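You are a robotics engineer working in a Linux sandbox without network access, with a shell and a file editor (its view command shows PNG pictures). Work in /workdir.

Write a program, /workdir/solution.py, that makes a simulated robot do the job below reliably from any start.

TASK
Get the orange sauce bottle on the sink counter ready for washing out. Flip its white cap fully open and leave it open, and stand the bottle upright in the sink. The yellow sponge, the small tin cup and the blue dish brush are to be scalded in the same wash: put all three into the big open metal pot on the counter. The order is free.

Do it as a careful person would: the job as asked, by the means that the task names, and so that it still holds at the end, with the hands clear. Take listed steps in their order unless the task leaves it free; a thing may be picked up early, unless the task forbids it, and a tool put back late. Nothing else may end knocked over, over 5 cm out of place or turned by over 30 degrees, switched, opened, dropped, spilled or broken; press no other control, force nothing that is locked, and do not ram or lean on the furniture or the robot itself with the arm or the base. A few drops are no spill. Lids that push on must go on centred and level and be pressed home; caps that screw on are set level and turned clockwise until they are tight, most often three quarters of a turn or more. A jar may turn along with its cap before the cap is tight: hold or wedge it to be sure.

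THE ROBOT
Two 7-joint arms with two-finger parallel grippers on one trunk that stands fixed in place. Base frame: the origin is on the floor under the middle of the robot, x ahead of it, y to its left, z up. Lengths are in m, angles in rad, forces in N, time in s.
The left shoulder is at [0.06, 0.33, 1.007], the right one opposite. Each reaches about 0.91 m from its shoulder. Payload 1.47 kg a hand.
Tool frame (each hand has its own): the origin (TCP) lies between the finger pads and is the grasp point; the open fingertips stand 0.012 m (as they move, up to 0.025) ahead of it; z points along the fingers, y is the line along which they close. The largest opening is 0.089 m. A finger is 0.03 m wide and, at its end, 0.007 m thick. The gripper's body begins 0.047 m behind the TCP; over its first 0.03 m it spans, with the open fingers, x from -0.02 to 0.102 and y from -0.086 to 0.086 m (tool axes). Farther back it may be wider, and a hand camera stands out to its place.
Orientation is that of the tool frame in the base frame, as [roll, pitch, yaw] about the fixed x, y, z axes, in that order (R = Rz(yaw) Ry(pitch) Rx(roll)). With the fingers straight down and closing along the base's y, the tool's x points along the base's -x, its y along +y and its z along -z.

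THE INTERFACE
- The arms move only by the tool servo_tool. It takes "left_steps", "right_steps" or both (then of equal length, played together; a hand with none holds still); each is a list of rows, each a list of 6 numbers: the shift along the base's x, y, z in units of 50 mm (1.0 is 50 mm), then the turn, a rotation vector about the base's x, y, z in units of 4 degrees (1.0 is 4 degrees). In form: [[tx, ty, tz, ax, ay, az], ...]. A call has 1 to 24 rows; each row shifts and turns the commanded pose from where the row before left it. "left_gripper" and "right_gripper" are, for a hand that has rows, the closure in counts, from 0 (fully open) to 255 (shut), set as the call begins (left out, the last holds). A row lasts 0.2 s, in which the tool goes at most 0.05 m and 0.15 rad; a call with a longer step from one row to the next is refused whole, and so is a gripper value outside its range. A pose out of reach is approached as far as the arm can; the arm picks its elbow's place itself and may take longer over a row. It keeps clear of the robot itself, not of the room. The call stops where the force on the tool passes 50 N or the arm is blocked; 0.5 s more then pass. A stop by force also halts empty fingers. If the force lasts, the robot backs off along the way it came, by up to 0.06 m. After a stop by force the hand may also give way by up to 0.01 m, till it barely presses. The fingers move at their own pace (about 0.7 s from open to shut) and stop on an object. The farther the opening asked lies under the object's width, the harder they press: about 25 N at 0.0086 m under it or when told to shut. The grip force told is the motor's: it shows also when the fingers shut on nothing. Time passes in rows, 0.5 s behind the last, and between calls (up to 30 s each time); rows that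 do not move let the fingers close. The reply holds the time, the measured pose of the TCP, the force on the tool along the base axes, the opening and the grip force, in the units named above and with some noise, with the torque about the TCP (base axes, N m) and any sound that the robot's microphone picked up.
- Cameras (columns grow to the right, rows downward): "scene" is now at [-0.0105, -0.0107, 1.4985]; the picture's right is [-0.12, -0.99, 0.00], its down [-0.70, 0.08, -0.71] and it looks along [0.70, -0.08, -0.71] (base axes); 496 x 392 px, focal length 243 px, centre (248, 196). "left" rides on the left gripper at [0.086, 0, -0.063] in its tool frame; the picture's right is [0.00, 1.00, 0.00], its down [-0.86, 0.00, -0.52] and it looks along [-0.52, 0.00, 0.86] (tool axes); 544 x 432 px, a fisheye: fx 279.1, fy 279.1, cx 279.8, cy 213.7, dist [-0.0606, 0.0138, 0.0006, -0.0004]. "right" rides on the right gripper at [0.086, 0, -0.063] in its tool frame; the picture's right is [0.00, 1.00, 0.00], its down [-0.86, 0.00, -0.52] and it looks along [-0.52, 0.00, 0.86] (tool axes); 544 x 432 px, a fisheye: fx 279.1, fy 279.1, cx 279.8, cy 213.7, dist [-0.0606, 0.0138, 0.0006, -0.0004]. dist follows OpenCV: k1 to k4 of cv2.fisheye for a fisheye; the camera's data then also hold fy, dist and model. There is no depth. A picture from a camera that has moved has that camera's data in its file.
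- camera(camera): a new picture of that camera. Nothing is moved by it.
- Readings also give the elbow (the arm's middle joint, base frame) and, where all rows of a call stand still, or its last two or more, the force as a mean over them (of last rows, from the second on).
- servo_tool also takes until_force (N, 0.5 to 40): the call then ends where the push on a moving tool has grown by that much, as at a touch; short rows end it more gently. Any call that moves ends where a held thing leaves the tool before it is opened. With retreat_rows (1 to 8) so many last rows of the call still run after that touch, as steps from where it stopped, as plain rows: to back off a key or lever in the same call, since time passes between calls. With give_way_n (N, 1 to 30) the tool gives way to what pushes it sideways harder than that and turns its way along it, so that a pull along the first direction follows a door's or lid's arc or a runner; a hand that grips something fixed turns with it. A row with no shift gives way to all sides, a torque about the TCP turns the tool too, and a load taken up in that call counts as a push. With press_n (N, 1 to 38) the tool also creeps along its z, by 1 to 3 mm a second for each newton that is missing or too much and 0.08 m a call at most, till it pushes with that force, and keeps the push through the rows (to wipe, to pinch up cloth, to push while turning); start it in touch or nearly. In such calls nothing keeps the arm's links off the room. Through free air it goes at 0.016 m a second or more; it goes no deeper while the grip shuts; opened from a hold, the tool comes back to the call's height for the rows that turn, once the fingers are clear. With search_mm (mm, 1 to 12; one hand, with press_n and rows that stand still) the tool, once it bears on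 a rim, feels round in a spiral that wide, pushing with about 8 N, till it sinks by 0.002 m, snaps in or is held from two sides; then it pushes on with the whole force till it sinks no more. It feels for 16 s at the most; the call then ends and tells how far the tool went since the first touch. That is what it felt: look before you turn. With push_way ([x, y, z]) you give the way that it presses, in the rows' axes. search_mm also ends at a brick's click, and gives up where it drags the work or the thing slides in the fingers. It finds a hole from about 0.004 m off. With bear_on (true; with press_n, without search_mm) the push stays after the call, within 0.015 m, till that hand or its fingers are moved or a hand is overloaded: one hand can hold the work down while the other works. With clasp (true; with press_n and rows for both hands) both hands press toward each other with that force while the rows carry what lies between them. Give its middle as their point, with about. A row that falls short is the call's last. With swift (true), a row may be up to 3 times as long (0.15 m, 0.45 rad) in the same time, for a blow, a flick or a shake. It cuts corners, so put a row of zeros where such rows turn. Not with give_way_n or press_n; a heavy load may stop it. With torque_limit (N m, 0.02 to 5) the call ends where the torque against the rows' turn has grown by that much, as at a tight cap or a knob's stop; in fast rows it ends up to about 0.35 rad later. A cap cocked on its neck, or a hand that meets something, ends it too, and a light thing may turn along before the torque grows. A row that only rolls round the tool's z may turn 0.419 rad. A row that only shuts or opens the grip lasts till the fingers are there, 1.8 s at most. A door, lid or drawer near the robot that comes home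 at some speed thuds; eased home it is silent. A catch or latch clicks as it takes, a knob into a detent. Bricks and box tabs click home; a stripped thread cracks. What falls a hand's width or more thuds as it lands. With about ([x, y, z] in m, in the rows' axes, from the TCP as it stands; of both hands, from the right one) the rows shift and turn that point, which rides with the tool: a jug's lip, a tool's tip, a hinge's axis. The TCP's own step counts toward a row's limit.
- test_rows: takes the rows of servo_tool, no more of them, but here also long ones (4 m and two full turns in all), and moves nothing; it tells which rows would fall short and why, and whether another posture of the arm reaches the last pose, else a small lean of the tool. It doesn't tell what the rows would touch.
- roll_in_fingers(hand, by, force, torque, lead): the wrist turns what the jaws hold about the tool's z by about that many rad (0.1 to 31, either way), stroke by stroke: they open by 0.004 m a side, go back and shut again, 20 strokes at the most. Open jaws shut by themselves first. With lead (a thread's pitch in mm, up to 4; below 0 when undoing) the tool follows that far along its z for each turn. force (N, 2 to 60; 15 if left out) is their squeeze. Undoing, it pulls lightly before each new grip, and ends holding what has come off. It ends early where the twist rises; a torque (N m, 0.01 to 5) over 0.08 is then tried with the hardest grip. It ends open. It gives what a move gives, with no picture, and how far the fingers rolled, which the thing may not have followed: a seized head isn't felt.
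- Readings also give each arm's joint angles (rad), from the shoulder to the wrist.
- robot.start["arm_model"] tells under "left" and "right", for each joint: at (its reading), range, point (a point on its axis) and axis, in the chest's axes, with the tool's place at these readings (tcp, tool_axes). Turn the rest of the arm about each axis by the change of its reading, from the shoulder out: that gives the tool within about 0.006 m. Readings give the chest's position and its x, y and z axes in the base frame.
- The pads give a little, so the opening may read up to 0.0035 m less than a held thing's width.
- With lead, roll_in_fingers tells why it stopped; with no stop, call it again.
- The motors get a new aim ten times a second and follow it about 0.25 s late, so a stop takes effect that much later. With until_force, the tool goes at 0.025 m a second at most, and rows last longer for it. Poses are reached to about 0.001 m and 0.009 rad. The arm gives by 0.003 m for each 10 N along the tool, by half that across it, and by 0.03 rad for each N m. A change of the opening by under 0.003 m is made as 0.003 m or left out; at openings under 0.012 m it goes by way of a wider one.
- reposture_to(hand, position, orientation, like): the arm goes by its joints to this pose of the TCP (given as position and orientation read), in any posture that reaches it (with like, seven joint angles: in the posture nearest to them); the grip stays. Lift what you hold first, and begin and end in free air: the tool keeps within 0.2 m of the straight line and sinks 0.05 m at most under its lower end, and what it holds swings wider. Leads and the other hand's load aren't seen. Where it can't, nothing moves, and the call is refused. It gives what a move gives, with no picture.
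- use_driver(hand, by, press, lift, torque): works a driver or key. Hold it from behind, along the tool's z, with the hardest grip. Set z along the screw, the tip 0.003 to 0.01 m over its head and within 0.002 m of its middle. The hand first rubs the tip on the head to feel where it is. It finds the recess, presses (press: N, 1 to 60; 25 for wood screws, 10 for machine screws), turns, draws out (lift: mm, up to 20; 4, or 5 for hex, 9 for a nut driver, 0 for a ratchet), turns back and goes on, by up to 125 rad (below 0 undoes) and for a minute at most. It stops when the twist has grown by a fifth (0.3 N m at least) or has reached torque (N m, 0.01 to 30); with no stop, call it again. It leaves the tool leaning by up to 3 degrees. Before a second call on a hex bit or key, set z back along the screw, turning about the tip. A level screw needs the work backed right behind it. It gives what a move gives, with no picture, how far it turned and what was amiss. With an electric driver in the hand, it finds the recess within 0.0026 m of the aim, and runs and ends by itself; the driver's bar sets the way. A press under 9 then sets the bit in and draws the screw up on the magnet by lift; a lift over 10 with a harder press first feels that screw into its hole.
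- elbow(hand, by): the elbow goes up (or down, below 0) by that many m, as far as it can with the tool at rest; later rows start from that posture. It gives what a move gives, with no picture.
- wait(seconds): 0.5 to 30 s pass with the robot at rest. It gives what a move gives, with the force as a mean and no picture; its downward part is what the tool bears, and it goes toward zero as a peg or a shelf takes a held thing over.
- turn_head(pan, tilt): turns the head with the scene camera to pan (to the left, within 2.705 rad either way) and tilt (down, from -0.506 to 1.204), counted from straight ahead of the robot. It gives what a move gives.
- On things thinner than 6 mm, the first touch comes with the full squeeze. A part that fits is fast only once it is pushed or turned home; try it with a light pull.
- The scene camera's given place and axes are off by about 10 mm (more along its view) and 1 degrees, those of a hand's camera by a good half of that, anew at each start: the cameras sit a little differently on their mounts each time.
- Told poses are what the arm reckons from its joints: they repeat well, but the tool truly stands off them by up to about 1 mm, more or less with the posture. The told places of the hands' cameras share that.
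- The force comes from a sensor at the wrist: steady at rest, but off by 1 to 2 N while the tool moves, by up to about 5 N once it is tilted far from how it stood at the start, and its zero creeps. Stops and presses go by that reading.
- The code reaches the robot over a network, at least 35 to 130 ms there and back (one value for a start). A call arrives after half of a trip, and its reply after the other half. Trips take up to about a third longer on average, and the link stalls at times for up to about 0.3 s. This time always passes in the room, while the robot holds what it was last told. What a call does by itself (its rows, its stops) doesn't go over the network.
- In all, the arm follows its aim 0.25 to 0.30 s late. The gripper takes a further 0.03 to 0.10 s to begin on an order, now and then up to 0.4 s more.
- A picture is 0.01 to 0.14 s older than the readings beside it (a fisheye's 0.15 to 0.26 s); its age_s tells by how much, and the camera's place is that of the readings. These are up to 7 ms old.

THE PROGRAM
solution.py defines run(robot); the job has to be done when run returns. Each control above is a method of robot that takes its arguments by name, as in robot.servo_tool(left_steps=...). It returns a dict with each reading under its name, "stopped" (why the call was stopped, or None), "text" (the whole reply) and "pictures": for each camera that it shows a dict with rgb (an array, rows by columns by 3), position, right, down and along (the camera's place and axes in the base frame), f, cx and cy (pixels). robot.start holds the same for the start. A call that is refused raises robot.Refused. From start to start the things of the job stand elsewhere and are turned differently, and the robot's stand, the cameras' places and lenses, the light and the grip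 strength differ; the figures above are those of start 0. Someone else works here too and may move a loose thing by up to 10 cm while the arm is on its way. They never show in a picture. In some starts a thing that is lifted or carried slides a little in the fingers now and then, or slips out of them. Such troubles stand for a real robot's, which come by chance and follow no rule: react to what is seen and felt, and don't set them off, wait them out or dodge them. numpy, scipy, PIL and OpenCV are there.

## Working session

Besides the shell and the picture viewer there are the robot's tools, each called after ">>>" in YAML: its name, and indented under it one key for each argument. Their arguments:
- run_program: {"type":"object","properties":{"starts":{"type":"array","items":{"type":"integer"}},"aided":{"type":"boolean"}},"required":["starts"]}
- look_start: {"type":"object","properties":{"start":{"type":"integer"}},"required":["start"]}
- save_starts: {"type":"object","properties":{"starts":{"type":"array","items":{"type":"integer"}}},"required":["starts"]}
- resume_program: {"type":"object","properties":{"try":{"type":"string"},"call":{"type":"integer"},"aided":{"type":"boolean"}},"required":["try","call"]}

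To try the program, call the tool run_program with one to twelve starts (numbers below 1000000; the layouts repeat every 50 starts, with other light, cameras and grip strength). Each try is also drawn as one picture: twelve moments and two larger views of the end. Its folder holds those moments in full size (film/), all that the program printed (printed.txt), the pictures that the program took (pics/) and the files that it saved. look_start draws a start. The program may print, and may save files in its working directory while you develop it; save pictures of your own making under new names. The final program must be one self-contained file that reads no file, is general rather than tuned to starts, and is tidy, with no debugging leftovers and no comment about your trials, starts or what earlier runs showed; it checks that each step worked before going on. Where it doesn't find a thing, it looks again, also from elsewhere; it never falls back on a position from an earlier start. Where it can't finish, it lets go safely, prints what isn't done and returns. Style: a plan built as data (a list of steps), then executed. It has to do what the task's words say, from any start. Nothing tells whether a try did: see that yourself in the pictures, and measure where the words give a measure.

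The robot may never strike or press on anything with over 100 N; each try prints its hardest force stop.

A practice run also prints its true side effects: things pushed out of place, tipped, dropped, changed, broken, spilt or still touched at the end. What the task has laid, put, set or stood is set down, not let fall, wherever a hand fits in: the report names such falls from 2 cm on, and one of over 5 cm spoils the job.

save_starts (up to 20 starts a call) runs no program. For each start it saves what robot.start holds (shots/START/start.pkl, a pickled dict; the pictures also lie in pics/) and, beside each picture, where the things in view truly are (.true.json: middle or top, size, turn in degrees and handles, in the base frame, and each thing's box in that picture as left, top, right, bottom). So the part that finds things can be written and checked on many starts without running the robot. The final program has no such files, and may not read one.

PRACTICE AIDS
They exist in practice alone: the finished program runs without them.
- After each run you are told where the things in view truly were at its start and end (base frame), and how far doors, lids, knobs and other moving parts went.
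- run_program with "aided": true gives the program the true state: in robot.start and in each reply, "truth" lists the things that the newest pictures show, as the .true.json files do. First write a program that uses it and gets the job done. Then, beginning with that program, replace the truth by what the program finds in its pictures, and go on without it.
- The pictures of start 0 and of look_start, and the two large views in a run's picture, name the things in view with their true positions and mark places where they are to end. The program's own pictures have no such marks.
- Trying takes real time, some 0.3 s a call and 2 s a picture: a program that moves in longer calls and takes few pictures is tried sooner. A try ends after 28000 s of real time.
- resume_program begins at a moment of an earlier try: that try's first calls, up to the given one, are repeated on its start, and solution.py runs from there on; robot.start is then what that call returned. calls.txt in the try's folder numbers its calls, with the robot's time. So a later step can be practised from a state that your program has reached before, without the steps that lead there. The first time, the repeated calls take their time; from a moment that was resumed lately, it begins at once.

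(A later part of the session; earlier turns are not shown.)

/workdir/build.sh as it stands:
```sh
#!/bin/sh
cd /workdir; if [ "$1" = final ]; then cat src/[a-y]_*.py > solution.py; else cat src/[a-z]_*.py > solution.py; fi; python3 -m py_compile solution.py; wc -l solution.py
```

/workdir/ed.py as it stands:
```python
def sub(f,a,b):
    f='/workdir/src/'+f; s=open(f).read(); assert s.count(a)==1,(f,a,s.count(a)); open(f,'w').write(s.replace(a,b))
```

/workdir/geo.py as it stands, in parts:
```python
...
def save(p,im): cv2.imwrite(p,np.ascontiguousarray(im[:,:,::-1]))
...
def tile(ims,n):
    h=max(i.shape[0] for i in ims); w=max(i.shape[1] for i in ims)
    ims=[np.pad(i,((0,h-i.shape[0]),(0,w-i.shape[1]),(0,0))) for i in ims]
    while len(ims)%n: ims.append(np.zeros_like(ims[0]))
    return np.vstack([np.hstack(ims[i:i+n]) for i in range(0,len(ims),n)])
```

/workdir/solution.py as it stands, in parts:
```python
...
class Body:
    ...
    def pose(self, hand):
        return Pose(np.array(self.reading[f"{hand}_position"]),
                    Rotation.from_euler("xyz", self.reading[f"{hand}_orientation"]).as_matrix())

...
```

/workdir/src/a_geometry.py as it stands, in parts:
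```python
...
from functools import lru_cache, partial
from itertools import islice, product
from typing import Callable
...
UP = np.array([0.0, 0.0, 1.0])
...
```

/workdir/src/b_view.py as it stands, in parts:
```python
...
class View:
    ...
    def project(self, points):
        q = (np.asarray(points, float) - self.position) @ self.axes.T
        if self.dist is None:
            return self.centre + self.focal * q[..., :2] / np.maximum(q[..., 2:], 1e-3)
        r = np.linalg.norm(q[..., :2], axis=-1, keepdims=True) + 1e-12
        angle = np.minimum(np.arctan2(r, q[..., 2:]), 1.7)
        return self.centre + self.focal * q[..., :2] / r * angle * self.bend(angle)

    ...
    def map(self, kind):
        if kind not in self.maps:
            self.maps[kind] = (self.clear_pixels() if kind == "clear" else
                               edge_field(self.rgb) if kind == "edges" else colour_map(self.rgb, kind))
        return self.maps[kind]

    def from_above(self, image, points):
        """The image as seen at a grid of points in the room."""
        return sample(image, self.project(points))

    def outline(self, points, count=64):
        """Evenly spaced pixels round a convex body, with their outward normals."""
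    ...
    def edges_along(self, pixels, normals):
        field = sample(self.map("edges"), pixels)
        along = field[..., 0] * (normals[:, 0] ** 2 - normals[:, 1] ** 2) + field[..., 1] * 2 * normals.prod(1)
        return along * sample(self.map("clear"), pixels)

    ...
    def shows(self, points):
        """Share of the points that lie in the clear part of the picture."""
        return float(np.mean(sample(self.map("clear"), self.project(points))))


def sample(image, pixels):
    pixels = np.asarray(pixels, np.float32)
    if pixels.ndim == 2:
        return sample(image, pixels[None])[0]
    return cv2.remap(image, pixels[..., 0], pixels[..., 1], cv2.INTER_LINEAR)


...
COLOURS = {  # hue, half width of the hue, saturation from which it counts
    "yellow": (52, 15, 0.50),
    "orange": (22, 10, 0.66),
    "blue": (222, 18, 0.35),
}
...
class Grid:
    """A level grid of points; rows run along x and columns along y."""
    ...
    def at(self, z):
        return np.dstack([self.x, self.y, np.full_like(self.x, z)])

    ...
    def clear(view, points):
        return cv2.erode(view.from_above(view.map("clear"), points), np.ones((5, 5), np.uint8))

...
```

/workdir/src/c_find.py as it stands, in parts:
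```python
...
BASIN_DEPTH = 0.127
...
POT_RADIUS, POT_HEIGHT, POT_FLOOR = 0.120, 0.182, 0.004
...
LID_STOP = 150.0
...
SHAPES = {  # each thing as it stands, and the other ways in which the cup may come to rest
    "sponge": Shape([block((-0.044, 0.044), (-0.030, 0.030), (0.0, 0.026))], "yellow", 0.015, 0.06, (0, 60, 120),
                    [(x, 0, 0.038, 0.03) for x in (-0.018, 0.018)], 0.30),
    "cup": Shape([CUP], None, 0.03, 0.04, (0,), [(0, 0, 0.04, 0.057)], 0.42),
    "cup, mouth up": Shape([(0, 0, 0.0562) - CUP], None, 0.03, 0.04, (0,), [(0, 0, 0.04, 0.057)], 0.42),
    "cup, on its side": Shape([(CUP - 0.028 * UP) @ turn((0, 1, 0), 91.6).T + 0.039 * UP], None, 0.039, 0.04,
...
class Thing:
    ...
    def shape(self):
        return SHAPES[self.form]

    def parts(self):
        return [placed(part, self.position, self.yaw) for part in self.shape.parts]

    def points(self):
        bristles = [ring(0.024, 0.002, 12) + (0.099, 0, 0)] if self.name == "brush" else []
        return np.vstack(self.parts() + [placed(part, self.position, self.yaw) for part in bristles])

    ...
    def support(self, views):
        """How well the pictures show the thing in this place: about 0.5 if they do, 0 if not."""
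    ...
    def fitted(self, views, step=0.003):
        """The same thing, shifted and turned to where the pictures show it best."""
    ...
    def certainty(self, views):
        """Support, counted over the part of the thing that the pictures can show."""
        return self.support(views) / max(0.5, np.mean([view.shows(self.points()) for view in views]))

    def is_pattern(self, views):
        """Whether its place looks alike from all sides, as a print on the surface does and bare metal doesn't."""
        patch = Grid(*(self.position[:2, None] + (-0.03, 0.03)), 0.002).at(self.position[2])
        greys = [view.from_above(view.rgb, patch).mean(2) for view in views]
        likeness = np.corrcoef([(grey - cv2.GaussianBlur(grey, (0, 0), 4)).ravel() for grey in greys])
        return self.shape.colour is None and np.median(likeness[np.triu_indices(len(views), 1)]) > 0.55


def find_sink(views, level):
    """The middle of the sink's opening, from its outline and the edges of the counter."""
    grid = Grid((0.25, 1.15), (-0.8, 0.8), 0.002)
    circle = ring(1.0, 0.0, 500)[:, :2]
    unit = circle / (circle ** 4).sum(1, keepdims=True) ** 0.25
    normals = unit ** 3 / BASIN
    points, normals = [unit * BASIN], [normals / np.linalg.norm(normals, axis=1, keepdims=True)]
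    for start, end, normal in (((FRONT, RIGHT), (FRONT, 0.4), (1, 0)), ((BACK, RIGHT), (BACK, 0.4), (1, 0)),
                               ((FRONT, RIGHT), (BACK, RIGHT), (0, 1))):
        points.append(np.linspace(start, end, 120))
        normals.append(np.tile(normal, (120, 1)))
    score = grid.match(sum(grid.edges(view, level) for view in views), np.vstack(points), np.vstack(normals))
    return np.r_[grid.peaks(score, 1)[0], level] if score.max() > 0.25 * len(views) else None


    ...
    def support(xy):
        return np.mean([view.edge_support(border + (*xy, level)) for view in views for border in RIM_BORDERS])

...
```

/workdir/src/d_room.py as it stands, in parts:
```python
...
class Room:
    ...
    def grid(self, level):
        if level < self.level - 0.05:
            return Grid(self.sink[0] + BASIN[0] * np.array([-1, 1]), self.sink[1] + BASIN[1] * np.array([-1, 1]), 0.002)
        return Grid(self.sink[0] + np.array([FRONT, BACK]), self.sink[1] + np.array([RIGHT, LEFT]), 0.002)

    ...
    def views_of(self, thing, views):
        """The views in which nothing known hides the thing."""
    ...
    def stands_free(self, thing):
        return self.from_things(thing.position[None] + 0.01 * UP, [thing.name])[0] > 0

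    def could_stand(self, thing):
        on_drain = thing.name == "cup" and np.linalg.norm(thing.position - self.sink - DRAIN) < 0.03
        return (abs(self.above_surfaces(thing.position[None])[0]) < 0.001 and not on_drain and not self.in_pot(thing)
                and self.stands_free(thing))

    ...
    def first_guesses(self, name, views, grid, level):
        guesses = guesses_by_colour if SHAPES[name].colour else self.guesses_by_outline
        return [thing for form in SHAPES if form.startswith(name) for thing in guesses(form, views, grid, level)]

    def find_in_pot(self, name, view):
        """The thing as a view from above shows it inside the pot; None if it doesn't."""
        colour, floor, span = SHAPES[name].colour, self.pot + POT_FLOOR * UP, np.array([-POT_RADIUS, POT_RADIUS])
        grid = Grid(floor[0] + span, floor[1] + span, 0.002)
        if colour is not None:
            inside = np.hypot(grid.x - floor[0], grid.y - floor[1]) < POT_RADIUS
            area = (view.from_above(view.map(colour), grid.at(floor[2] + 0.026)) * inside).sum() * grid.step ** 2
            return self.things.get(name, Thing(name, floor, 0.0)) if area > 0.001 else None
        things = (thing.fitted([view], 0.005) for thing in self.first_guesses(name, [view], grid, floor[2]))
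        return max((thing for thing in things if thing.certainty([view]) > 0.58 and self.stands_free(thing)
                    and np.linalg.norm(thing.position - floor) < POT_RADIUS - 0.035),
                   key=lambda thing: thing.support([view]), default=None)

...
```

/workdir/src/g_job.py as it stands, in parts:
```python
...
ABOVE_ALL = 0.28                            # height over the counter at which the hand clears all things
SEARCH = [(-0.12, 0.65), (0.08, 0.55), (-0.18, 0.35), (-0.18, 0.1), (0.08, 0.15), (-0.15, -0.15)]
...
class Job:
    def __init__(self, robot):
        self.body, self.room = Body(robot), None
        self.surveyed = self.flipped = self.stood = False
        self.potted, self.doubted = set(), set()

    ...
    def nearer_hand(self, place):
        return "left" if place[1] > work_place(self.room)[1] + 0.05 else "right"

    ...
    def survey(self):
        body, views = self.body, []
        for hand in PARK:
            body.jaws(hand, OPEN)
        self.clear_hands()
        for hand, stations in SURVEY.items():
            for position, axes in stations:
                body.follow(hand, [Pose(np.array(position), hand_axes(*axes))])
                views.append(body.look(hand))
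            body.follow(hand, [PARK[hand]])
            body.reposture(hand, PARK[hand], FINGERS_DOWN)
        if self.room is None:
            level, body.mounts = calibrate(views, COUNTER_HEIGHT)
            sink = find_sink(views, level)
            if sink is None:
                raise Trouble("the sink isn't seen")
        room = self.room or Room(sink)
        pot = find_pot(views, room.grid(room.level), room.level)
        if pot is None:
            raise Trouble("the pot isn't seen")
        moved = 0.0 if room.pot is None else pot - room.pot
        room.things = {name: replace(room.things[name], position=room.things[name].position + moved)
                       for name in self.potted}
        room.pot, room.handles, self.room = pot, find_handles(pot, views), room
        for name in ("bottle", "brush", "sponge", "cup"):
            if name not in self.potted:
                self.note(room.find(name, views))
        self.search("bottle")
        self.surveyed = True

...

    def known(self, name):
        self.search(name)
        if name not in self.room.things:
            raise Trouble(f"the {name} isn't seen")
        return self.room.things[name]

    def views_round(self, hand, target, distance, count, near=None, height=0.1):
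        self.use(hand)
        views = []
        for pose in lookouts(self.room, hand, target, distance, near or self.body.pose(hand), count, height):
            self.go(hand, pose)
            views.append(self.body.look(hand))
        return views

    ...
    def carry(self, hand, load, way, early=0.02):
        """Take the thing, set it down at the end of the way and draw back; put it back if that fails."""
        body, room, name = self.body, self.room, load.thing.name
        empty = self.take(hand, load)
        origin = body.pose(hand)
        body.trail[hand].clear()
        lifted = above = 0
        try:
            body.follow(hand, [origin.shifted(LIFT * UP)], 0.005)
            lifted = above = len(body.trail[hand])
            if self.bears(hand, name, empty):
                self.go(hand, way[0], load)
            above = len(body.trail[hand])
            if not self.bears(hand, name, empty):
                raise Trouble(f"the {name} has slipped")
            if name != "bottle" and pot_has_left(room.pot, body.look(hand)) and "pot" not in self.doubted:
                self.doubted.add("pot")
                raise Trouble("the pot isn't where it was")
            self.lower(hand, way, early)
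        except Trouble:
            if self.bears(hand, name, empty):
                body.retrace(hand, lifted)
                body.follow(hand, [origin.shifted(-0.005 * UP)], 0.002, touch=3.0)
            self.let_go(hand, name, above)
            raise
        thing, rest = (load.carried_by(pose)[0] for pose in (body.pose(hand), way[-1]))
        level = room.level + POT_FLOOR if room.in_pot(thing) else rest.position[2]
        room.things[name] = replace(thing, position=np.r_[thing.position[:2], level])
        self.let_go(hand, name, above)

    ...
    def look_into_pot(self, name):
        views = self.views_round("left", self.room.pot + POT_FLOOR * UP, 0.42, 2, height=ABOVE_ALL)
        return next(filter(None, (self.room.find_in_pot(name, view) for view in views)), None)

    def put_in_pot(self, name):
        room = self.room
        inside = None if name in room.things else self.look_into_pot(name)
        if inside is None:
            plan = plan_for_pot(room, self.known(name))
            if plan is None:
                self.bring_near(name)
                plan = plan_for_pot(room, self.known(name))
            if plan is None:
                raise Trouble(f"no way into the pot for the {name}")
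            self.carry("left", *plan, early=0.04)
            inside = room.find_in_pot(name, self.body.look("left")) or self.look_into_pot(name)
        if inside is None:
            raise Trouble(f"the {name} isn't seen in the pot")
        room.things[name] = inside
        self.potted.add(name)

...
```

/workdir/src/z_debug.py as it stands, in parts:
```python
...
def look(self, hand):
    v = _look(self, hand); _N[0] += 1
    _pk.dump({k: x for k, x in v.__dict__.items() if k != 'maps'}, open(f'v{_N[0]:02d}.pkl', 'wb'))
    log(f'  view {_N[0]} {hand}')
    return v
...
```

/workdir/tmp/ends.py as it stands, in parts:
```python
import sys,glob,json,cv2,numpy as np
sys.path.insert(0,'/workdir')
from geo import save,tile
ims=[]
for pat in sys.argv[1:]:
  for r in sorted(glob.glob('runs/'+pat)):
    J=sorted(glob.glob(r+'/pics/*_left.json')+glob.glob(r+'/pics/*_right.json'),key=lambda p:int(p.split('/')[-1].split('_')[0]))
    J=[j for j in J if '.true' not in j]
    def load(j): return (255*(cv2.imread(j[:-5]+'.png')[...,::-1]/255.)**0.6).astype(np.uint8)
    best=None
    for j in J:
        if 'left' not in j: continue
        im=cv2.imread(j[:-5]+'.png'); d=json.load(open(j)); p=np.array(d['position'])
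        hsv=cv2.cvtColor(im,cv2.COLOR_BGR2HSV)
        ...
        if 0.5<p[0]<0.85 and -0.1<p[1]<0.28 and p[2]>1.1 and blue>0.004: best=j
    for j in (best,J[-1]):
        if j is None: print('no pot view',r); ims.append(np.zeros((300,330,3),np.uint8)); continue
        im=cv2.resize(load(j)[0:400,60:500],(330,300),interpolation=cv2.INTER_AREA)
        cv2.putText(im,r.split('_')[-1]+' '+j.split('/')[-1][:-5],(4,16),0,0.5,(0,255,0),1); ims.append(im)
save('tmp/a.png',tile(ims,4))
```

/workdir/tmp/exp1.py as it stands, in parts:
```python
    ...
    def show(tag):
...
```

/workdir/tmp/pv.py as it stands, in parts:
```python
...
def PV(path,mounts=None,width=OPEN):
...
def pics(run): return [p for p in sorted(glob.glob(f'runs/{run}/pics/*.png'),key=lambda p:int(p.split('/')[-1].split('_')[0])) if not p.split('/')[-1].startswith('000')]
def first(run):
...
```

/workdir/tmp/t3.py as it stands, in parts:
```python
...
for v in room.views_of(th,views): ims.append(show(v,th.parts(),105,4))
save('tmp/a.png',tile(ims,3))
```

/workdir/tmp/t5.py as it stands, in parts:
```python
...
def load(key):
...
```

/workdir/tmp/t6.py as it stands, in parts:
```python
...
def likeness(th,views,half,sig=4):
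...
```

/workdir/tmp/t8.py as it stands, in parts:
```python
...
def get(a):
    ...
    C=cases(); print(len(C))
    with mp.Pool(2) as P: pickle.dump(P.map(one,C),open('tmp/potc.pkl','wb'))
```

```bash
cd /workdir && cat > tmp/t10.py <<'E'
import sys; sys.path.insert(0,'/workdir/tmp')
from t5 import *
def one(f):
    key=pickle.load(open(f,'rb'))[0]
    if key[1] not in(None,9): return None
    room,views,_=load(key); out=[]
    for n,vals in(('brush',(0.35,0.30,0.26)),('sponge',(0.50,0.45))):
      t=room.things.pop(n); c=SHAPES[n].colour; keep=COLOURS[c]
      for least in vals:
        COLOURS[c]=(*keep[:2],least)
        for v in views: v.maps.pop(c,None)
        best=false=0; off=9
        for th in room.first_guesses(n,views,room.grid(room.level),room.level):
            sh=room.views_of(th,views)
            if len(sh)>=2 and room.could_stand(th):
                th=th.fitted(sh,0.005); sh=room.views_of(th,views)
                if len(sh)<2: continue
                d=np.linalg.norm(th.position-t.position); ce=th.certainty(sh)
                if d<0.1 and ce>best: best,off=ce,d
                if d>0.1: false=max(false,ce)
        out+=[best,false,off*1000]
      COLOURS[c]=keep; room.things[n]=t
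    return out
if __name__=='__main__':
    with mp.Pool(2) as P: R=np.array([r for r in P.map(one,sorted(glob.glob('tmp/cands/*.pkl'))) if r])
    for k,n in enumerate(('br.35','br.30','br.26','sp.50','sp.45')): print(n,'true',np.sort(R[:,3*k])[:5].round(2),'med',np.median(R[:,3*k]).round(2),'false',np.sort(R[:,3*k+1])[-4:].round(2),'off',np.sort(R[:,3*k+2])[-3:].round(1))
E
timeout 575 python3 tmp/t10.py
```

```text
br.35 true [0.33 0.44 0.46 0.46 0.49] med 0.61 false [0. 0. 0. 0.] off [0.2 0.2 0.4]
br.30 true [0.5  0.54 0.55 0.57 0.58] med 0.65 false [0. 0. 0. 0.] off [0.3 0.4 0.6]
br.26 true [0.56 0.6  0.61 0.61 0.62] med 0.66 false [0. 0. 0. 0.] off [0.6 0.6 0.8]
sp.50 true [0.47 0.61 0.61 0.61 0.65] med 0.72 false [0.15 0.16 0.18 0.27] off [0.2 0.2 0.2]
sp.45 true [0.47 0.61 0.62 0.63 0.66] med 0.73 false [0.29 0.33 0.34 0.39] off [1.8 1.9 6.4]
```

```bash
cd /workdir && cat > tmp/t11.py <<'E'
import sys; sys.path.insert(0,'/workdir/tmp')
from t8 import *
def feats(th,v):
    px,nr=v.outline(th.parts()[0]); c=px.mean(0); inner=np.vstack([c+(px-c)*k for k in(0.15,0.3,0.45,0.6,0.75,0.85)])
    ok=(sample(v.map('clear'),inner)>0.5)
    if ok.sum()<30: return None
    g=sample(cv2.GaussianBlur(v.rgb.astype(np.float32).mean(2),(0,0),1.5),inner)[ok]
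    e=v.edges_along(px,nr); arcs=np.convolve(np.r_[e,e],np.ones(16)/16,'valid')[:64]
    return [np.log((np.percentile(g,97)+10)/(np.percentile(g,10)+10)),arcs.min(),sample(v.map('yellow'),inner).mean(),v.shows(th.points())]
rows=[];ims=[]
for a,cands in pickle.load(open('tmp/potc.pkl','rb')):
    cands=[c for c in cands if c[0]>0.42]
    if not cands: continue
    room,v=get(a)
    for c,form,p,yaw in cands:
        th=Thing(form,p,yaw); f=feats(th,v)
        if f: rows.append((a,v.name,form,p,yaw,c,*f))
pickle.dump(rows,open('tmp/potf.pkl','wb'))
best={}
for r in rows:
    if r[8]<0.25 and (r[0] not in best or r[5]>best[r[0]][5]): best[r[0]]=r
B=sorted(best.values(),key=lambda r:r[5]); print(len(rows),len(B))
print(np.histogram([r[5] for r in B],np.arange(0.4,1.01,0.05))[0])
for r in [r for r in B if 0.5<r[5]<0.70][:40]:
    room,v=get(r[0]); th=Thing(*r[2:5]); im=show(v,th.parts(),160,1); cv2.putText(im,f'{r[5]:.2f} k{r[6]:.2f} a{r[7]:.2f}',(2,14),0,0.45,(255,255,255),1); ims.append(im)
save('tmp/a.png',tile(ims,8))
E
timeout 500 python3 tmp/t11.py
```

```text
931 101
[11 15 11  1  6  5  3  7 13 11  8  6]
```

View /workdir/tmp/a.png

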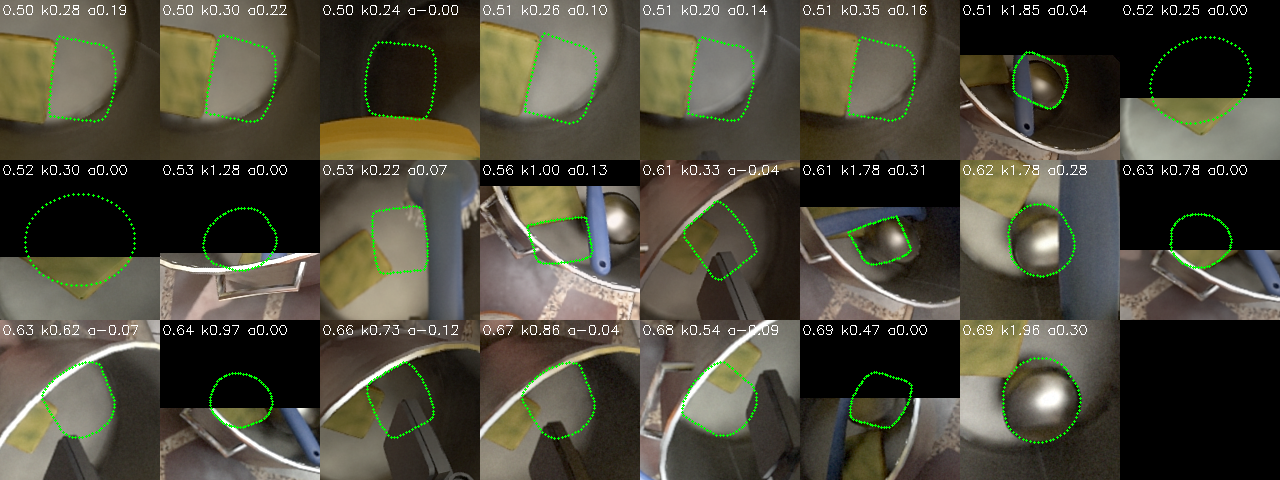

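```bash
cd /workdir && cat > tmp/t12.py <<'E'
import sys; sys.path.insert(0,'/workdir/tmp')
from t8 import *
rows=pickle.load(open('tmp/potf.pkl','rb')); best={}
for r in rows:
    if r[8]<0.25 and (r[0] not in best or r[5]>best[r[0]][5]): best[r[0]]=r
B=sorted([r for r in best.values() if r[5]>=0.70],key=lambda r:r[6]); ims=[]
print(len(B),'k',np.round([r[6] for r in B],2),'shows',np.round(sorted(r[9] for r in B)[:12],2))
for r in B[:16]:
    room,v=get(r[0]); th=Thing(*r[2:5]); im=show(v,th.parts(),160,1); cv2.putText(im,f'{r[5]:.2f} k{r[6]:.2f} a{r[7]:.2f}',(2,14),0,0.45,(255,255,255),1); cv2.putText(im,r[2][5:]+f' s{r[9]:.1f}',(2,150),0,0.45,(255,255,255),1); ims.append(im)
true={r[0] for r in best.values() if r[5]>0.6 and r[6]>1.2}
N=sorted([r for r in rows if r[0] not in true and r[5]>0.5 and r[6]>0.9 and r[9]>0.7],key=lambda r:-r[5]); print(len(N))
for r in N[:8]:
    room,v=get(r[0]); th=Thing(*r[2:5]); im=show(v,th.parts(),160,1); cv2.putText(im,f'{r[5]:.2f} k{r[6]:.2f} a{r[7]:.2f}',(2,14),0,0.45,(255,80,80),1); cv2.putText(im,f'y{r[8]:.2f} s{r[9]:.1f}',(2,150),0,0.45,(255,80,80),1); ims.append(im)
save('tmp/a.png',tile(ims,8))
E
timeout 500 python3 tmp/t12.py
```

```text
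52 k [0.16 0.31 0.51 0.96 1.02 1.08 1.57 1.6  1.64 1.7  1.71 1.73 1.77 1.78 1.81 1.81 1.84 1.85 1.85 1.86 1.87 1.87 1.9  1.9  1.91 1.92 1.92 1.93 1.94 1.95 1.96 1.97 1.97 1.97 1.98 1.99 1.99 2.   2.01
 2.01 2.09 2.1  2.11 2.12 2.13 2.15 2.15 2.17 2.18 2.18 2.36 2.37] shows [0.16 0.16 0.33 0.44 0.48 0.52 0.6  0.95 1.   1.   1.   1.  ]
12
```

View /workdir/tmp/a.png

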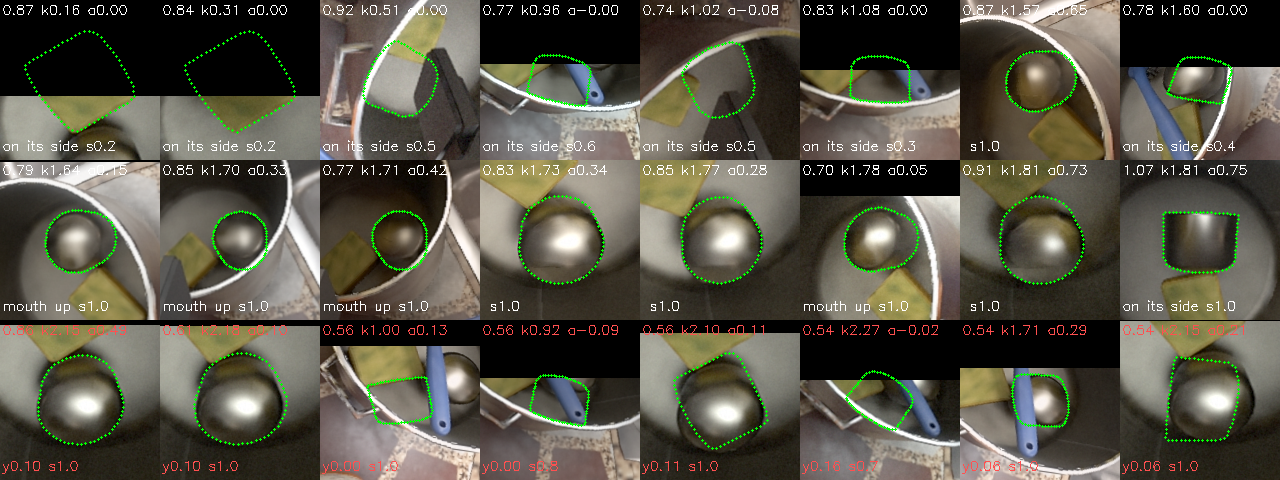

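```bash
cd /workdir && cp solution.py tmp/solution_v028.py && cp -r src tmp/src_v028 && python3 - <<'E'
from ed import sub
sub('a_geometry.py','from itertools import islice, product','from itertools import combinations, islice, product')
sub('b_view.py','"blue": (222, 18, 0.35)','"blue": (222, 18, 0.28)')
s=open('src/c_find.py').read()
a=s.index('    def is_pattern(self, views):'); b=s.index('\n\ndef find_sink')
s=s[:a]+'''    def likeness(self, views):
        """How alike its place looks from all sides: near 1 for a print on the surface, near 0 for bare metal."""
        patch = Grid(*(self.position[:2, None] + (-0.05, 0.05)), 0.002).at(self.position[2])
        greys = [view.from_above(view.rgb, patch).mean(2) for view in views]
        details = [(grey - cv2.GaussianBlur(grey, (0, 0), 4), Grid.clear(view, patch) > 0.99)
                   for grey, view in zip(greys, views)]
        pairs = [(a[p & q], b[p & q]) for (a, p), (b, q) in combinations(details, 2) if (p & q).sum() > 100]
        return float(np.median([(a @ b + 1) / np.sqrt((a @ a + 1) * (b @ b + 1)) for a, b in pairs] or [1.0]))

    def margin(self, views):
        """By how much the views show the thing better than it takes to count as found."""
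        doubt = 0.0 if self.shape.colour else 0.6 * self.likeness(views) ** 2
        return self.certainty(views) - doubt - self.shape.sure

    def gleams(self, view):
        """Whether the view shows all of it, with a highlight on dark as bare metal has."""
        pixels, _ = view.outline(self.parts()[0])
        inside = np.vstack([share * pixels + (1 - share) * pixels.mean(0) for share in np.linspace(0.15, 0.85, 6)])
        dark, bright = np.percentile(sample(view.rgb, inside).mean(1), (10, 97)) + 10
        return view.shows(self.points()) > 0.8 and bright > 3.3 * dark
'''+s[b:]
open('src/c_find.py','w').write(s)
s=open('src/d_room.py').read()
a=s.index('        return max((thing for thing in things if thing.certainty([view]) > 0.58')
s=s[:a]+'''        return max((thing for thing in things if thing.support([view]) > 0.55 and thing.gleams(view)
                    and self.stands_free(thing) and np.linalg.norm(thing.position - floor) < POT_RADIUS - 0.035),
                   key=lambda thing: thing.support([view]), default=None)

    def sightings(self, name, views, level):
        """Where the views may show the thing on a level, the likeliest first, each with its margin."""
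        found = []
        for thing in self.first_guesses(name, views, self.grid(level), level) if views else []:
            showing = self.views_of(thing, views)
            if len(showing) >= 2 and self.could_stand(thing):
                thing = thing.fitted(showing, 0.005)
                showing = self.views_of(thing, views)
                if len(showing) >= 2 and self.could_stand(thing):
                    margin = thing.margin(showing)
                    found.append(((margin + 0.2) * np.sqrt(len(showing)), thing, margin))
        return [entry[1:] for entry in sorted(found, key=lambda entry: -entry[0])]

    def find(self, name, views):
        """The thing as the views show it, on the counter or else in the sink, or None; and places they hint at."""
        hints = []
        for level in (self.level, self.level - BASIN_DEPTH):
            for thing, margin in self.sightings(name, views, level):
                if margin > 0:
                    return thing, []
                if margin > -0.15 and all(np.linalg.norm(thing.position - hint) > 0.05 for hint in hints):
                    hints.append(thing.position)
        return None, hints
'''
open('src/d_room.py','w').write(s)
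s=open('src/g_job.py').read()
a=s.index('        for name in ("bottle", "brush", "sponge", "cup"):'); b=s.index('    def known(self, name):')
s=s[:a]+'''        self.spot("bottle", views)
        self.search("bottle")
        for name in ("brush", "sponge", "cup"):
            if name not in self.potted:
                self.spot(name, views)
        self.surveyed = True

    def spot(self, name, views):
        """Note the thing if the views show it. Where they only hint at it, look from close by."""
        room = self.room
        thing, hints = room.find(name, views)
        height = 0.1 if "bottle" in room.things else ABOVE_ALL
        for hint in hints[:3]:
            if thing is None:
                thing, _ = room.find(name, self.views_round(self.nearer_hand(hint), hint, 0.25, 3, height=height))
        if thing is not None:
            room.things[name] = replace(thing, lid_angle=LID_STOP if name == "bottle" and self.flipped else 0.0)

    def search(self, name):
        """Look for a thing from other places, if it hasn't been seen yet."""
        for place in self.room.sink + np.pad(SEARCH, ((0, 0), (0, 1))):
            if name not in self.room.things:
                self.spot(name, self.views_round(self.nearer_hand(place), place, 0.4, 3, height=ABOVE_ALL))

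'''+s[b:]
open('src/g_job.py','w').write(s)
sub('g_job.py','self.potted, self.doubted = set(), set()','self.taken, self.potted, self.doubted = set(), set(), set()')
sub('g_job.py','''        origin = body.pose(hand)
        body.trail''','''        self.taken.add(name)
        origin = body.pose(hand)
        body.trail''')
sub('g_job.py','''        inside = None if name in room.things else self.look_into_pot(name)
''','''        may_have_fallen_in = name in self.taken and name not in room.things
        inside = self.look_into_pot(name) if may_have_fallen_in else None
''')
E
grep -n "note(\|is_pattern\|\.find(" src/*.py; awk 'length > 120' src/[a-g]*.py
cat > tmp/t13.py <<'E'
import sys; sys.path.insert(0,'/workdir/tmp')
from t5 import *
def one(f):
    key,cands,old=pickle.load(open(f,'rb')); room,views,_=load(key)
    firsts=key[1] in(None,9); true=room.sink+(-0.0275,0.5425,0) if firsts else old
    if not firsts and not key[0].startswith('024'): return None
    S=[]
    for c,form,p,yaw in cands:
        th=Thing(form,p,yaw); sh=room.views_of(th,views); m=th.margin(sh); S.append(((m+0.2)*np.sqrt(len(sh)),m,th))
    S.sort(key=lambda e:-e[0]); d=lambda th:9 if true is None else np.linalg.norm((th.position-true)[:2])
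    t=[e[1] for e in S if d(e[2])<0.01]; fl=[e[1] for e in S if d(e[2])>0.05]
    sink=max([m for th,m in room.sightings('cup',views,room.level-BASIN_DEPTH) if d(th)>0.05],default=-1)
    return key,max(t,default=np.nan),max(fl,default=-1),sink,d(S[0][2])<0.01
if __name__=='__main__':
    with mp.Pool(2) as P: R=[r for r in P.map(one,sorted(glob.glob('tmp/cands/*.pkl'))) if r]
    A=np.array([r[1:4] for r in R]); np.set_printoptions(precision=2)
    print(len(R),'true',np.sort(A[:,0])[:8],'false',np.sort(A[:,1])[-6:],'sink',np.sort(A[:,2])[-6:]); print([(r[0],np.array(r[1:4])) for r in R if not r[4]])
E
timeout 560 python3 tmp/t13.py
```

```text
src/g_job.py:94:        thing, hints = room.find(name, views)
src/g_job.py:98:                thing, _ = room.find(name, self.views_round(self.nearer_hand(hint), hint, 0.25, 3, height=height))
63 true [-0.03 -0.02 -0.01 -0.01  0.02  0.03  0.04  0.05] false [-0.17 -0.14 -0.14 -0.12 -0.1  -0.07] sink [-0.08 -0.07 -0.05 -0.05 -0.05 -0.04]
[]
```

```bash
cd /workdir && python3 - <<'E'
from ed import sub
sub('d_room.py','''        """The thing as the views show it, on the counter or else in the sink, or None; and places they hint at."""''','''        """The thing, if the likeliest sighting on the counter or else in the sink is a sure one. If not: None, and
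        the places that are worth a closer look."""''')
sub('d_room.py','if margin > 0:\n','if margin > 0 and not hints:\n')
sub('g_job.py','for hint in hints[:3]:','for hint in hints[:4]:')
E
cat > tmp/t14.py <<'E'
import sys; sys.path.insert(0,'/workdir/tmp')
from t5 import *
def one(run):
    room,views,_=load((run,None)); m=first(run)[1]; P=pics(run); true=room.sink+(-0.0275,0.5425,0); out=[np.nan]*3
    V=[PV(p,m) for p in P[9:]]
    near=[v for v in V if v.camera=='left' and v.shows((true+0.03*UP)[None])>0.9 and np.linalg.norm(v.project(true+0.03*UP)-v.centre)<130 and np.linalg.norm(v.position-true)<0.36][:2]
    room.things.pop('sponge')
    if len(near)==2 and '32' not in run: out[0]=max([mg for th,mg in room.sightings('cup',near,room.level) if np.linalg.norm(th.position-true)<0.01],default=-1)
    room.things={'bottle':Thing('bottle',room.sink+(-0.035,0,-BASIN_DEPTH),-77.,150.)}
    for k,level in enumerate((room.level,room.level-BASIN_DEPTH)): out[1+k]=max([mg for th,mg in room.sightings('cup',V[-3:],level) if np.linalg.norm(th.position-true)>0.05],default=-1)
    return out
if __name__=='__main__':
    with mp.Pool(2) as P: A=np.array(P.map(one,[r[5:] for r in sorted(glob.glob('runs/02[678]*'))]))
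    np.set_printoptions(precision=2); print('true close',np.sort(A[:,0])); print('false counter',np.sort(A[:,1])[-6:],'sink',np.sort(A[:,2])[-8:])
E
timeout 560 python3 tmp/t14.py
```

```text
true close [0.09 0.11 0.12 0.12 0.12 0.14 0.17 0.18 0.18 0.19 0.21 0.21 0.22 0.22 0.23 0.23 0.23 0.23 0.23 0.24 0.25 0.26  nan]
false counter [-0.25 -0.23 -0.22 -0.21 -0.18 -0.13] sink [-0.19 -0.17 -0.16 -0.14 -0.14 -0.12 -0.11 -0.01]
```

```bash
cd /workdir && cat > tmp/t15.py <<'E'
import sys; sys.path.insert(0,'/workdir/tmp')
from t8 import *
def two(x):
    a,cands=x; room,v=get(a); floor=room.pot+POT_FLOOR*UP
    hit=[(th.support([v]),th) for th in (Thing(*c[1:]) for c in cands) if th.support([v])>0.55 and th.gleams(v)]
    span=np.array([-POT_RADIUS,POT_RADIUS]); grid=Grid(floor[0]+span,floor[1]+span,0.002)
    area=(v.from_above(v.map('blue'),grid.at(floor[2]+0.026))*(np.hypot(grid.x-floor[0],grid.y-floor[1])<POT_RADIUS)).sum()*4e-6
    line=None
    if not isinstance(a[1],str):
        L=open(f'runs/{a[0]}/log.txt').read().split(f'view {a[1]} ')[1].split('\n'); line=[l for l in L if l.startswith('INPOT')][0].split()[1:3]
    b=max(hit,key=lambda e:e[0],default=None)
    return a,b and (b[0],b[1].form,b[1].position,b[1].yaw),area,line
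if __name__=='__main__':
    with mp.Pool(2) as P: R=P.map(two,pickle.load(open('tmp/potc.pkl','rb')))
    from collections import Counter
    print(Counter((tuple(r[3]),r[1] is not None) for r in R if r[3]))
    print('start32',[(r[0][1][-12:],r[1]) for r in R if 'start32' in r[0][0] and r[1]])
    print('blue area without brush',np.sort([r[2] for r in R if r[3] and r[3][0]=='sponge'])[-4:])
    print('odd',[(r[0],r[3]) for r in R if r[3] and (r[3]==['cup','True'])!=(r[1] is not None)])
    H=sorted([r for r in R if r[1]],key=lambda r:r[1][0]); print(len(H)); ims=[]
    for r in H[:16]:
        room,v=get(r[0]); im=show(v,Thing(*r[1][1:]).parts(),160,1); cv2.putText(im,f'{r[1][0]:.2f}',(2,14),0,0.45,(255,255,255),1); ims.append(im)
    save('tmp/a.png',tile(ims,8))
E
timeout 560 python3 tmp/t15.py
```

```text
Counter({(('sponge', 'True'), False): 28, (('cup', 'True'), True): 22, (('cup', 'False'), False): 6})
start32 []
blue area without brush [0. 0. 0. 0.]
odd []
49
```

View /workdir/tmp/a.png

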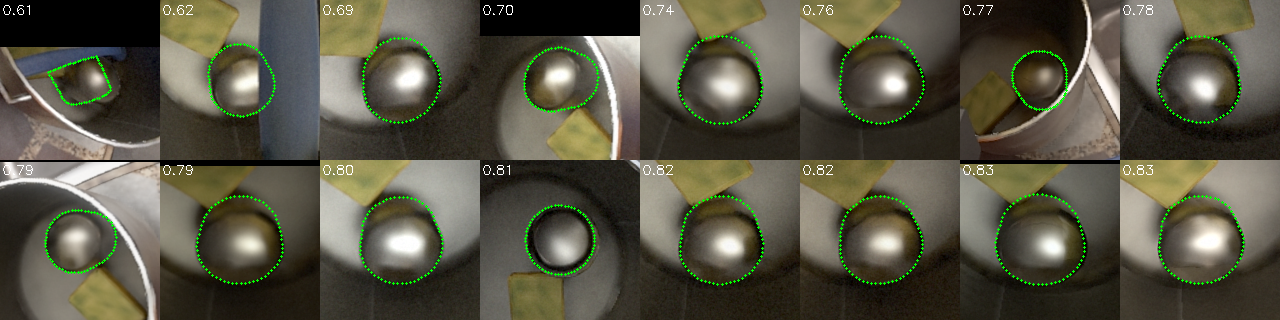

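```bash
cd /workdir && ./build.sh final && awk 'length > 120' solution.py; grep -n "SLIP\|pickle\|log(\|open(\|truth\|sleep" solution.py; md5sum solution.py; sed -n '/    def survey/,/    def views_round/p' solution.py
```

```text
1653 solution.py
89de9d39ecbad5381df15d66fb36ed73  solution.py
    def survey(self):
        body, views = self.body, []
        for hand in PARK:
            body.jaws(hand, OPEN)
        self.clear_hands()
        for hand, stations in SURVEY.items():
            for position, axes in stations:
                body.follow(hand, [Pose(np.array(position), hand_axes(*axes))])
                views.append(body.look(hand))
            body.follow(hand, [PARK[hand]])
            body.reposture(hand, PARK[hand], FINGERS_DOWN)
        if self.room is None:
            level, body.mounts = calibrate(views, COUNTER_HEIGHT)
            sink = find_sink(views, level)
            if sink is None:
                raise Trouble("the sink isn't seen")
        room = self.room or Room(sink)
        pot = find_pot(views, room.grid(room.level), room.level)
        if pot is None:
            raise Trouble("the pot isn't seen")
        moved = 0.0 if room.pot is None else pot - room.pot
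        room.things = {name: replace(room.things[name], position=room.things[name].position + moved)
                       for name in self.potted}
        room.pot, room.handles, self.room = pot, find_handles(pot, views), room
        self.spot("bottle", views)
        self.search("bottle")
        for name in ("brush", "sponge", "cup"):
            if name not in self.potted:
                self.spot(name, views)
        self.surveyed = True

    def spot(self, name, views):
        """Note the thing if the views show it. Where they only hint at it, look from close by."""
        room = self.room
        thing, hints = room.find(name, views)
        height = 0.1 if "bottle" in room.things else ABOVE_ALL
        for hint in hints[:4]:
            if thing is None:
                thing, _ = room.find(name, self.views_round(self.nearer_hand(hint), hint, 0.25, 3, height=height))
        if thing is not None:
            room.things[name] = replace(thing, lid_angle=LID_STOP if name == "bottle" and self.flipped else 0.0)

    def search(self, name):
        """Look for a thing from other places, if it hasn't been seen yet."""
        for place in self.room.sink + np.pad(SEARCH, ((0, 0), (0, 1))):
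            if name not in self.room.things:
                self.spot(name, self.views_round(self.nearer_hand(place), place, 0.4, 3, height=ABOVE_ALL))

    def known(self, name):
        self.search(name)
        if name not in self.room.things:
            raise Trouble(f"the {name} isn't seen")
        return self.room.things[name]

    def views_round(self, hand, target, distance, count, near=None, height=0.1):
```

>>> run_program:
  starts: [32,29,82,1032]
  aided: false

```text
start 32: the program ran to its end; ended at 539 s after 281 calls; force stops 0; side effects: none; picture: runs/029_start32/film.png
truly, at the start (base frame, m): 
truly, at the end (base frame, m): burger sauce bottle flip lid middle [0.769, -0.166, 0.908], turned to 150.0 degrees (shut 0.0, open 150.0); burger sauce bottle middle [0.731, -0.175, 0.802], turned -77.0 degrees; stock pot middle [0.777, 0.185, 0.92], turned -50.0 degrees
truly, parts that move: burger sauce bottle flip lid turns from 0 (shut) to 150 (open) degrees: -0 at the start, -0 to 150 on the way, 150 at the end; kitchen tap turns from 0 (shut) to 180 (open) degrees: -0 at the start, -0 to -0 on the way, -0 at the end; tap spout turns from -45 (shut) to 45 (open) degrees: 0 at the start, 0 to 0 on the way, 0 at the end

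start 29: the program ran to its end; ended at 523 s after 275 calls; force stops 0; side effects: none; picture: runs/029_start29/film.png
truly, at the start (base frame, m): 
truly, at the end (base frame, m): burger sauce bottle flip lid middle [0.771, -0.169, 0.908], turned to 150.0 degrees (shut 0.0, open 150.0); burger sauce bottle middle [0.733, -0.177, 0.802], turned -78.0 degrees; stock pot middle [0.777, 0.185, 0.92], turned -50.0 degrees
truly, parts that move: burger sauce bottle flip lid turns from 0 (shut) to 150 (open) degrees: -0 at the start, -0 to 150 on the way, 150 at the end; kitchen tap turns from 0 (shut) to 180 (open) degrees: -0 at the start, -0 to -0 on the way, -0 at the end; tap spout turns from -45 (shut) to 45 (open) degrees: 0 at the start, 0 to 0 on the way, 0 at the end

start 82: the program ran to its end; ended at 527 s after 283 calls; force stops 0; side effects: none; picture: runs/029_start82/film.png
truly, at the start (base frame, m): 
truly, at the end (base frame, m): burger sauce bottle flip lid middle [0.772, -0.161, 0.908], turned to 150.0 degrees (shut 0.0, open 150.0); burger sauce bottle middle [0.734, -0.174, 0.802], turned -70.0 degrees; stock pot middle [0.777, 0.185, 0.92], turned -50.0 degrees
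truly, parts that move: burger sauce bottle flip lid turns from 0 (shut) to 150 (open) degrees: -0 at the start, -0 to 150 on the way, 150 at the end; kitchen tap turns from 0 (shut) to 180 (open) degrees: -0 at the start, -0 to -0 on the way, -0 at the end; tap spout turns from -45 (shut) to 45 (open) degrees: 0 at the start, 0 to 0 on the way, 0 at the end

start 1032: the program ran to its end; ended at 531 s after 287 calls; force stops 0; side effects: none; picture: runs/029_start1032/film.png
truly, at the start (base frame, m): 
truly, at the end (base frame, m): burger sauce bottle flip lid middle [0.772, -0.165, 0.908], turned to 150.0 degrees (shut 0.0, open 150.0); burger sauce bottle middle [0.734, -0.175, 0.802], turned -75.0 degrees; stock pot middle [0.777, 0.185, 0.92], turned -50.0 degrees
truly, parts that move: burger sauce bottle flip lid turns from 0 (shut) to 150 (open) degrees: -0 at the start, -0 to 150 on the way, 150 at the end; kitchen tap turns from 0 (shut) to 180 (open) degrees: -0 at the start, -0 to -0 on the way, -0 at the end; tap spout turns from -45 (shut) to 45 (open) degrees: 0 at the start, 0 to 0 on the way, 0 at the end
```

```bash
cd /workdir; md5sum solution.py; python3 - <<'E'
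p='tmp/ends.py'; s=open(p).read()
s=s.replace("im=cv2.resize(load(j)[0:400,60:500],(330,300),interpolation=cv2.INTER_AREA)","im=cv2.resize(load(j)[0:400,60:500],(220,200),interpolation=cv2.INTER_AREA)").replace("np.zeros((300,330,3)","np.zeros((200,220,3)").replace("tile(ims,4)","tile(ims,6)")
open(p,'w').write(s)
E
rm -f tmp/a.png; python3 tmp/ends.py '029*'; for r in runs/029*; do echo $r $(ls $r/pics/*.png | xargs -n1 basename | sed -n '12,17p' | tr '\n' ' '); done
```

```text
89de9d39ecbad5381df15d66fb36ed73  solution.py
runs/029_start1032 042_right.png 049_left.png 052_left.png 056_left.png 064_right.png 067_right.png
runs/029_start29 042_right.png 051_right.png 054_right.png 065_right.png 078_left.png 082_left.png
runs/029_start32 043_right.png 050_left.png 053_left.png 057_left.png 065_right.png 068_right.png
runs/029_start82 042_right.png 049_left.png 052_left.png 056_left.png 064_right.png 067_right.png
```

View /workdir/tmp/a.png

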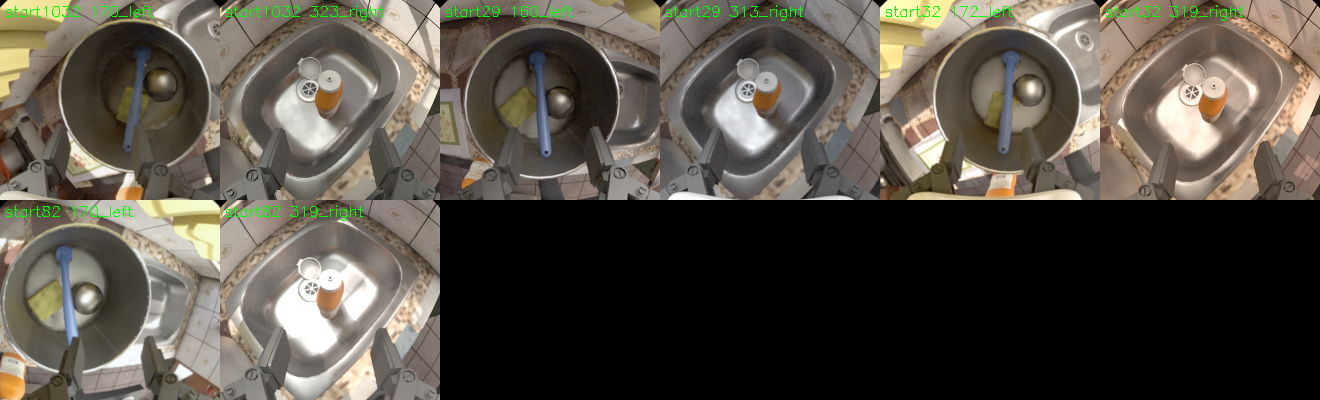

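```bash
cd /workdir && ls runs | sed 's/.*start//' | sort -nu | tr '\n' ' '
```

```text
0 1 2 3 4 5 6 7 8 9 10 11 12 13 14 15 16 17 18 19 20 21 22 23 24 25 26 27 28 29 30 31 32 33 34 35 36 37 38 39 40 41 42 51 55 62 82 104 150 153 156 159 160 161 163 165 167 202 218 251 1032 
```

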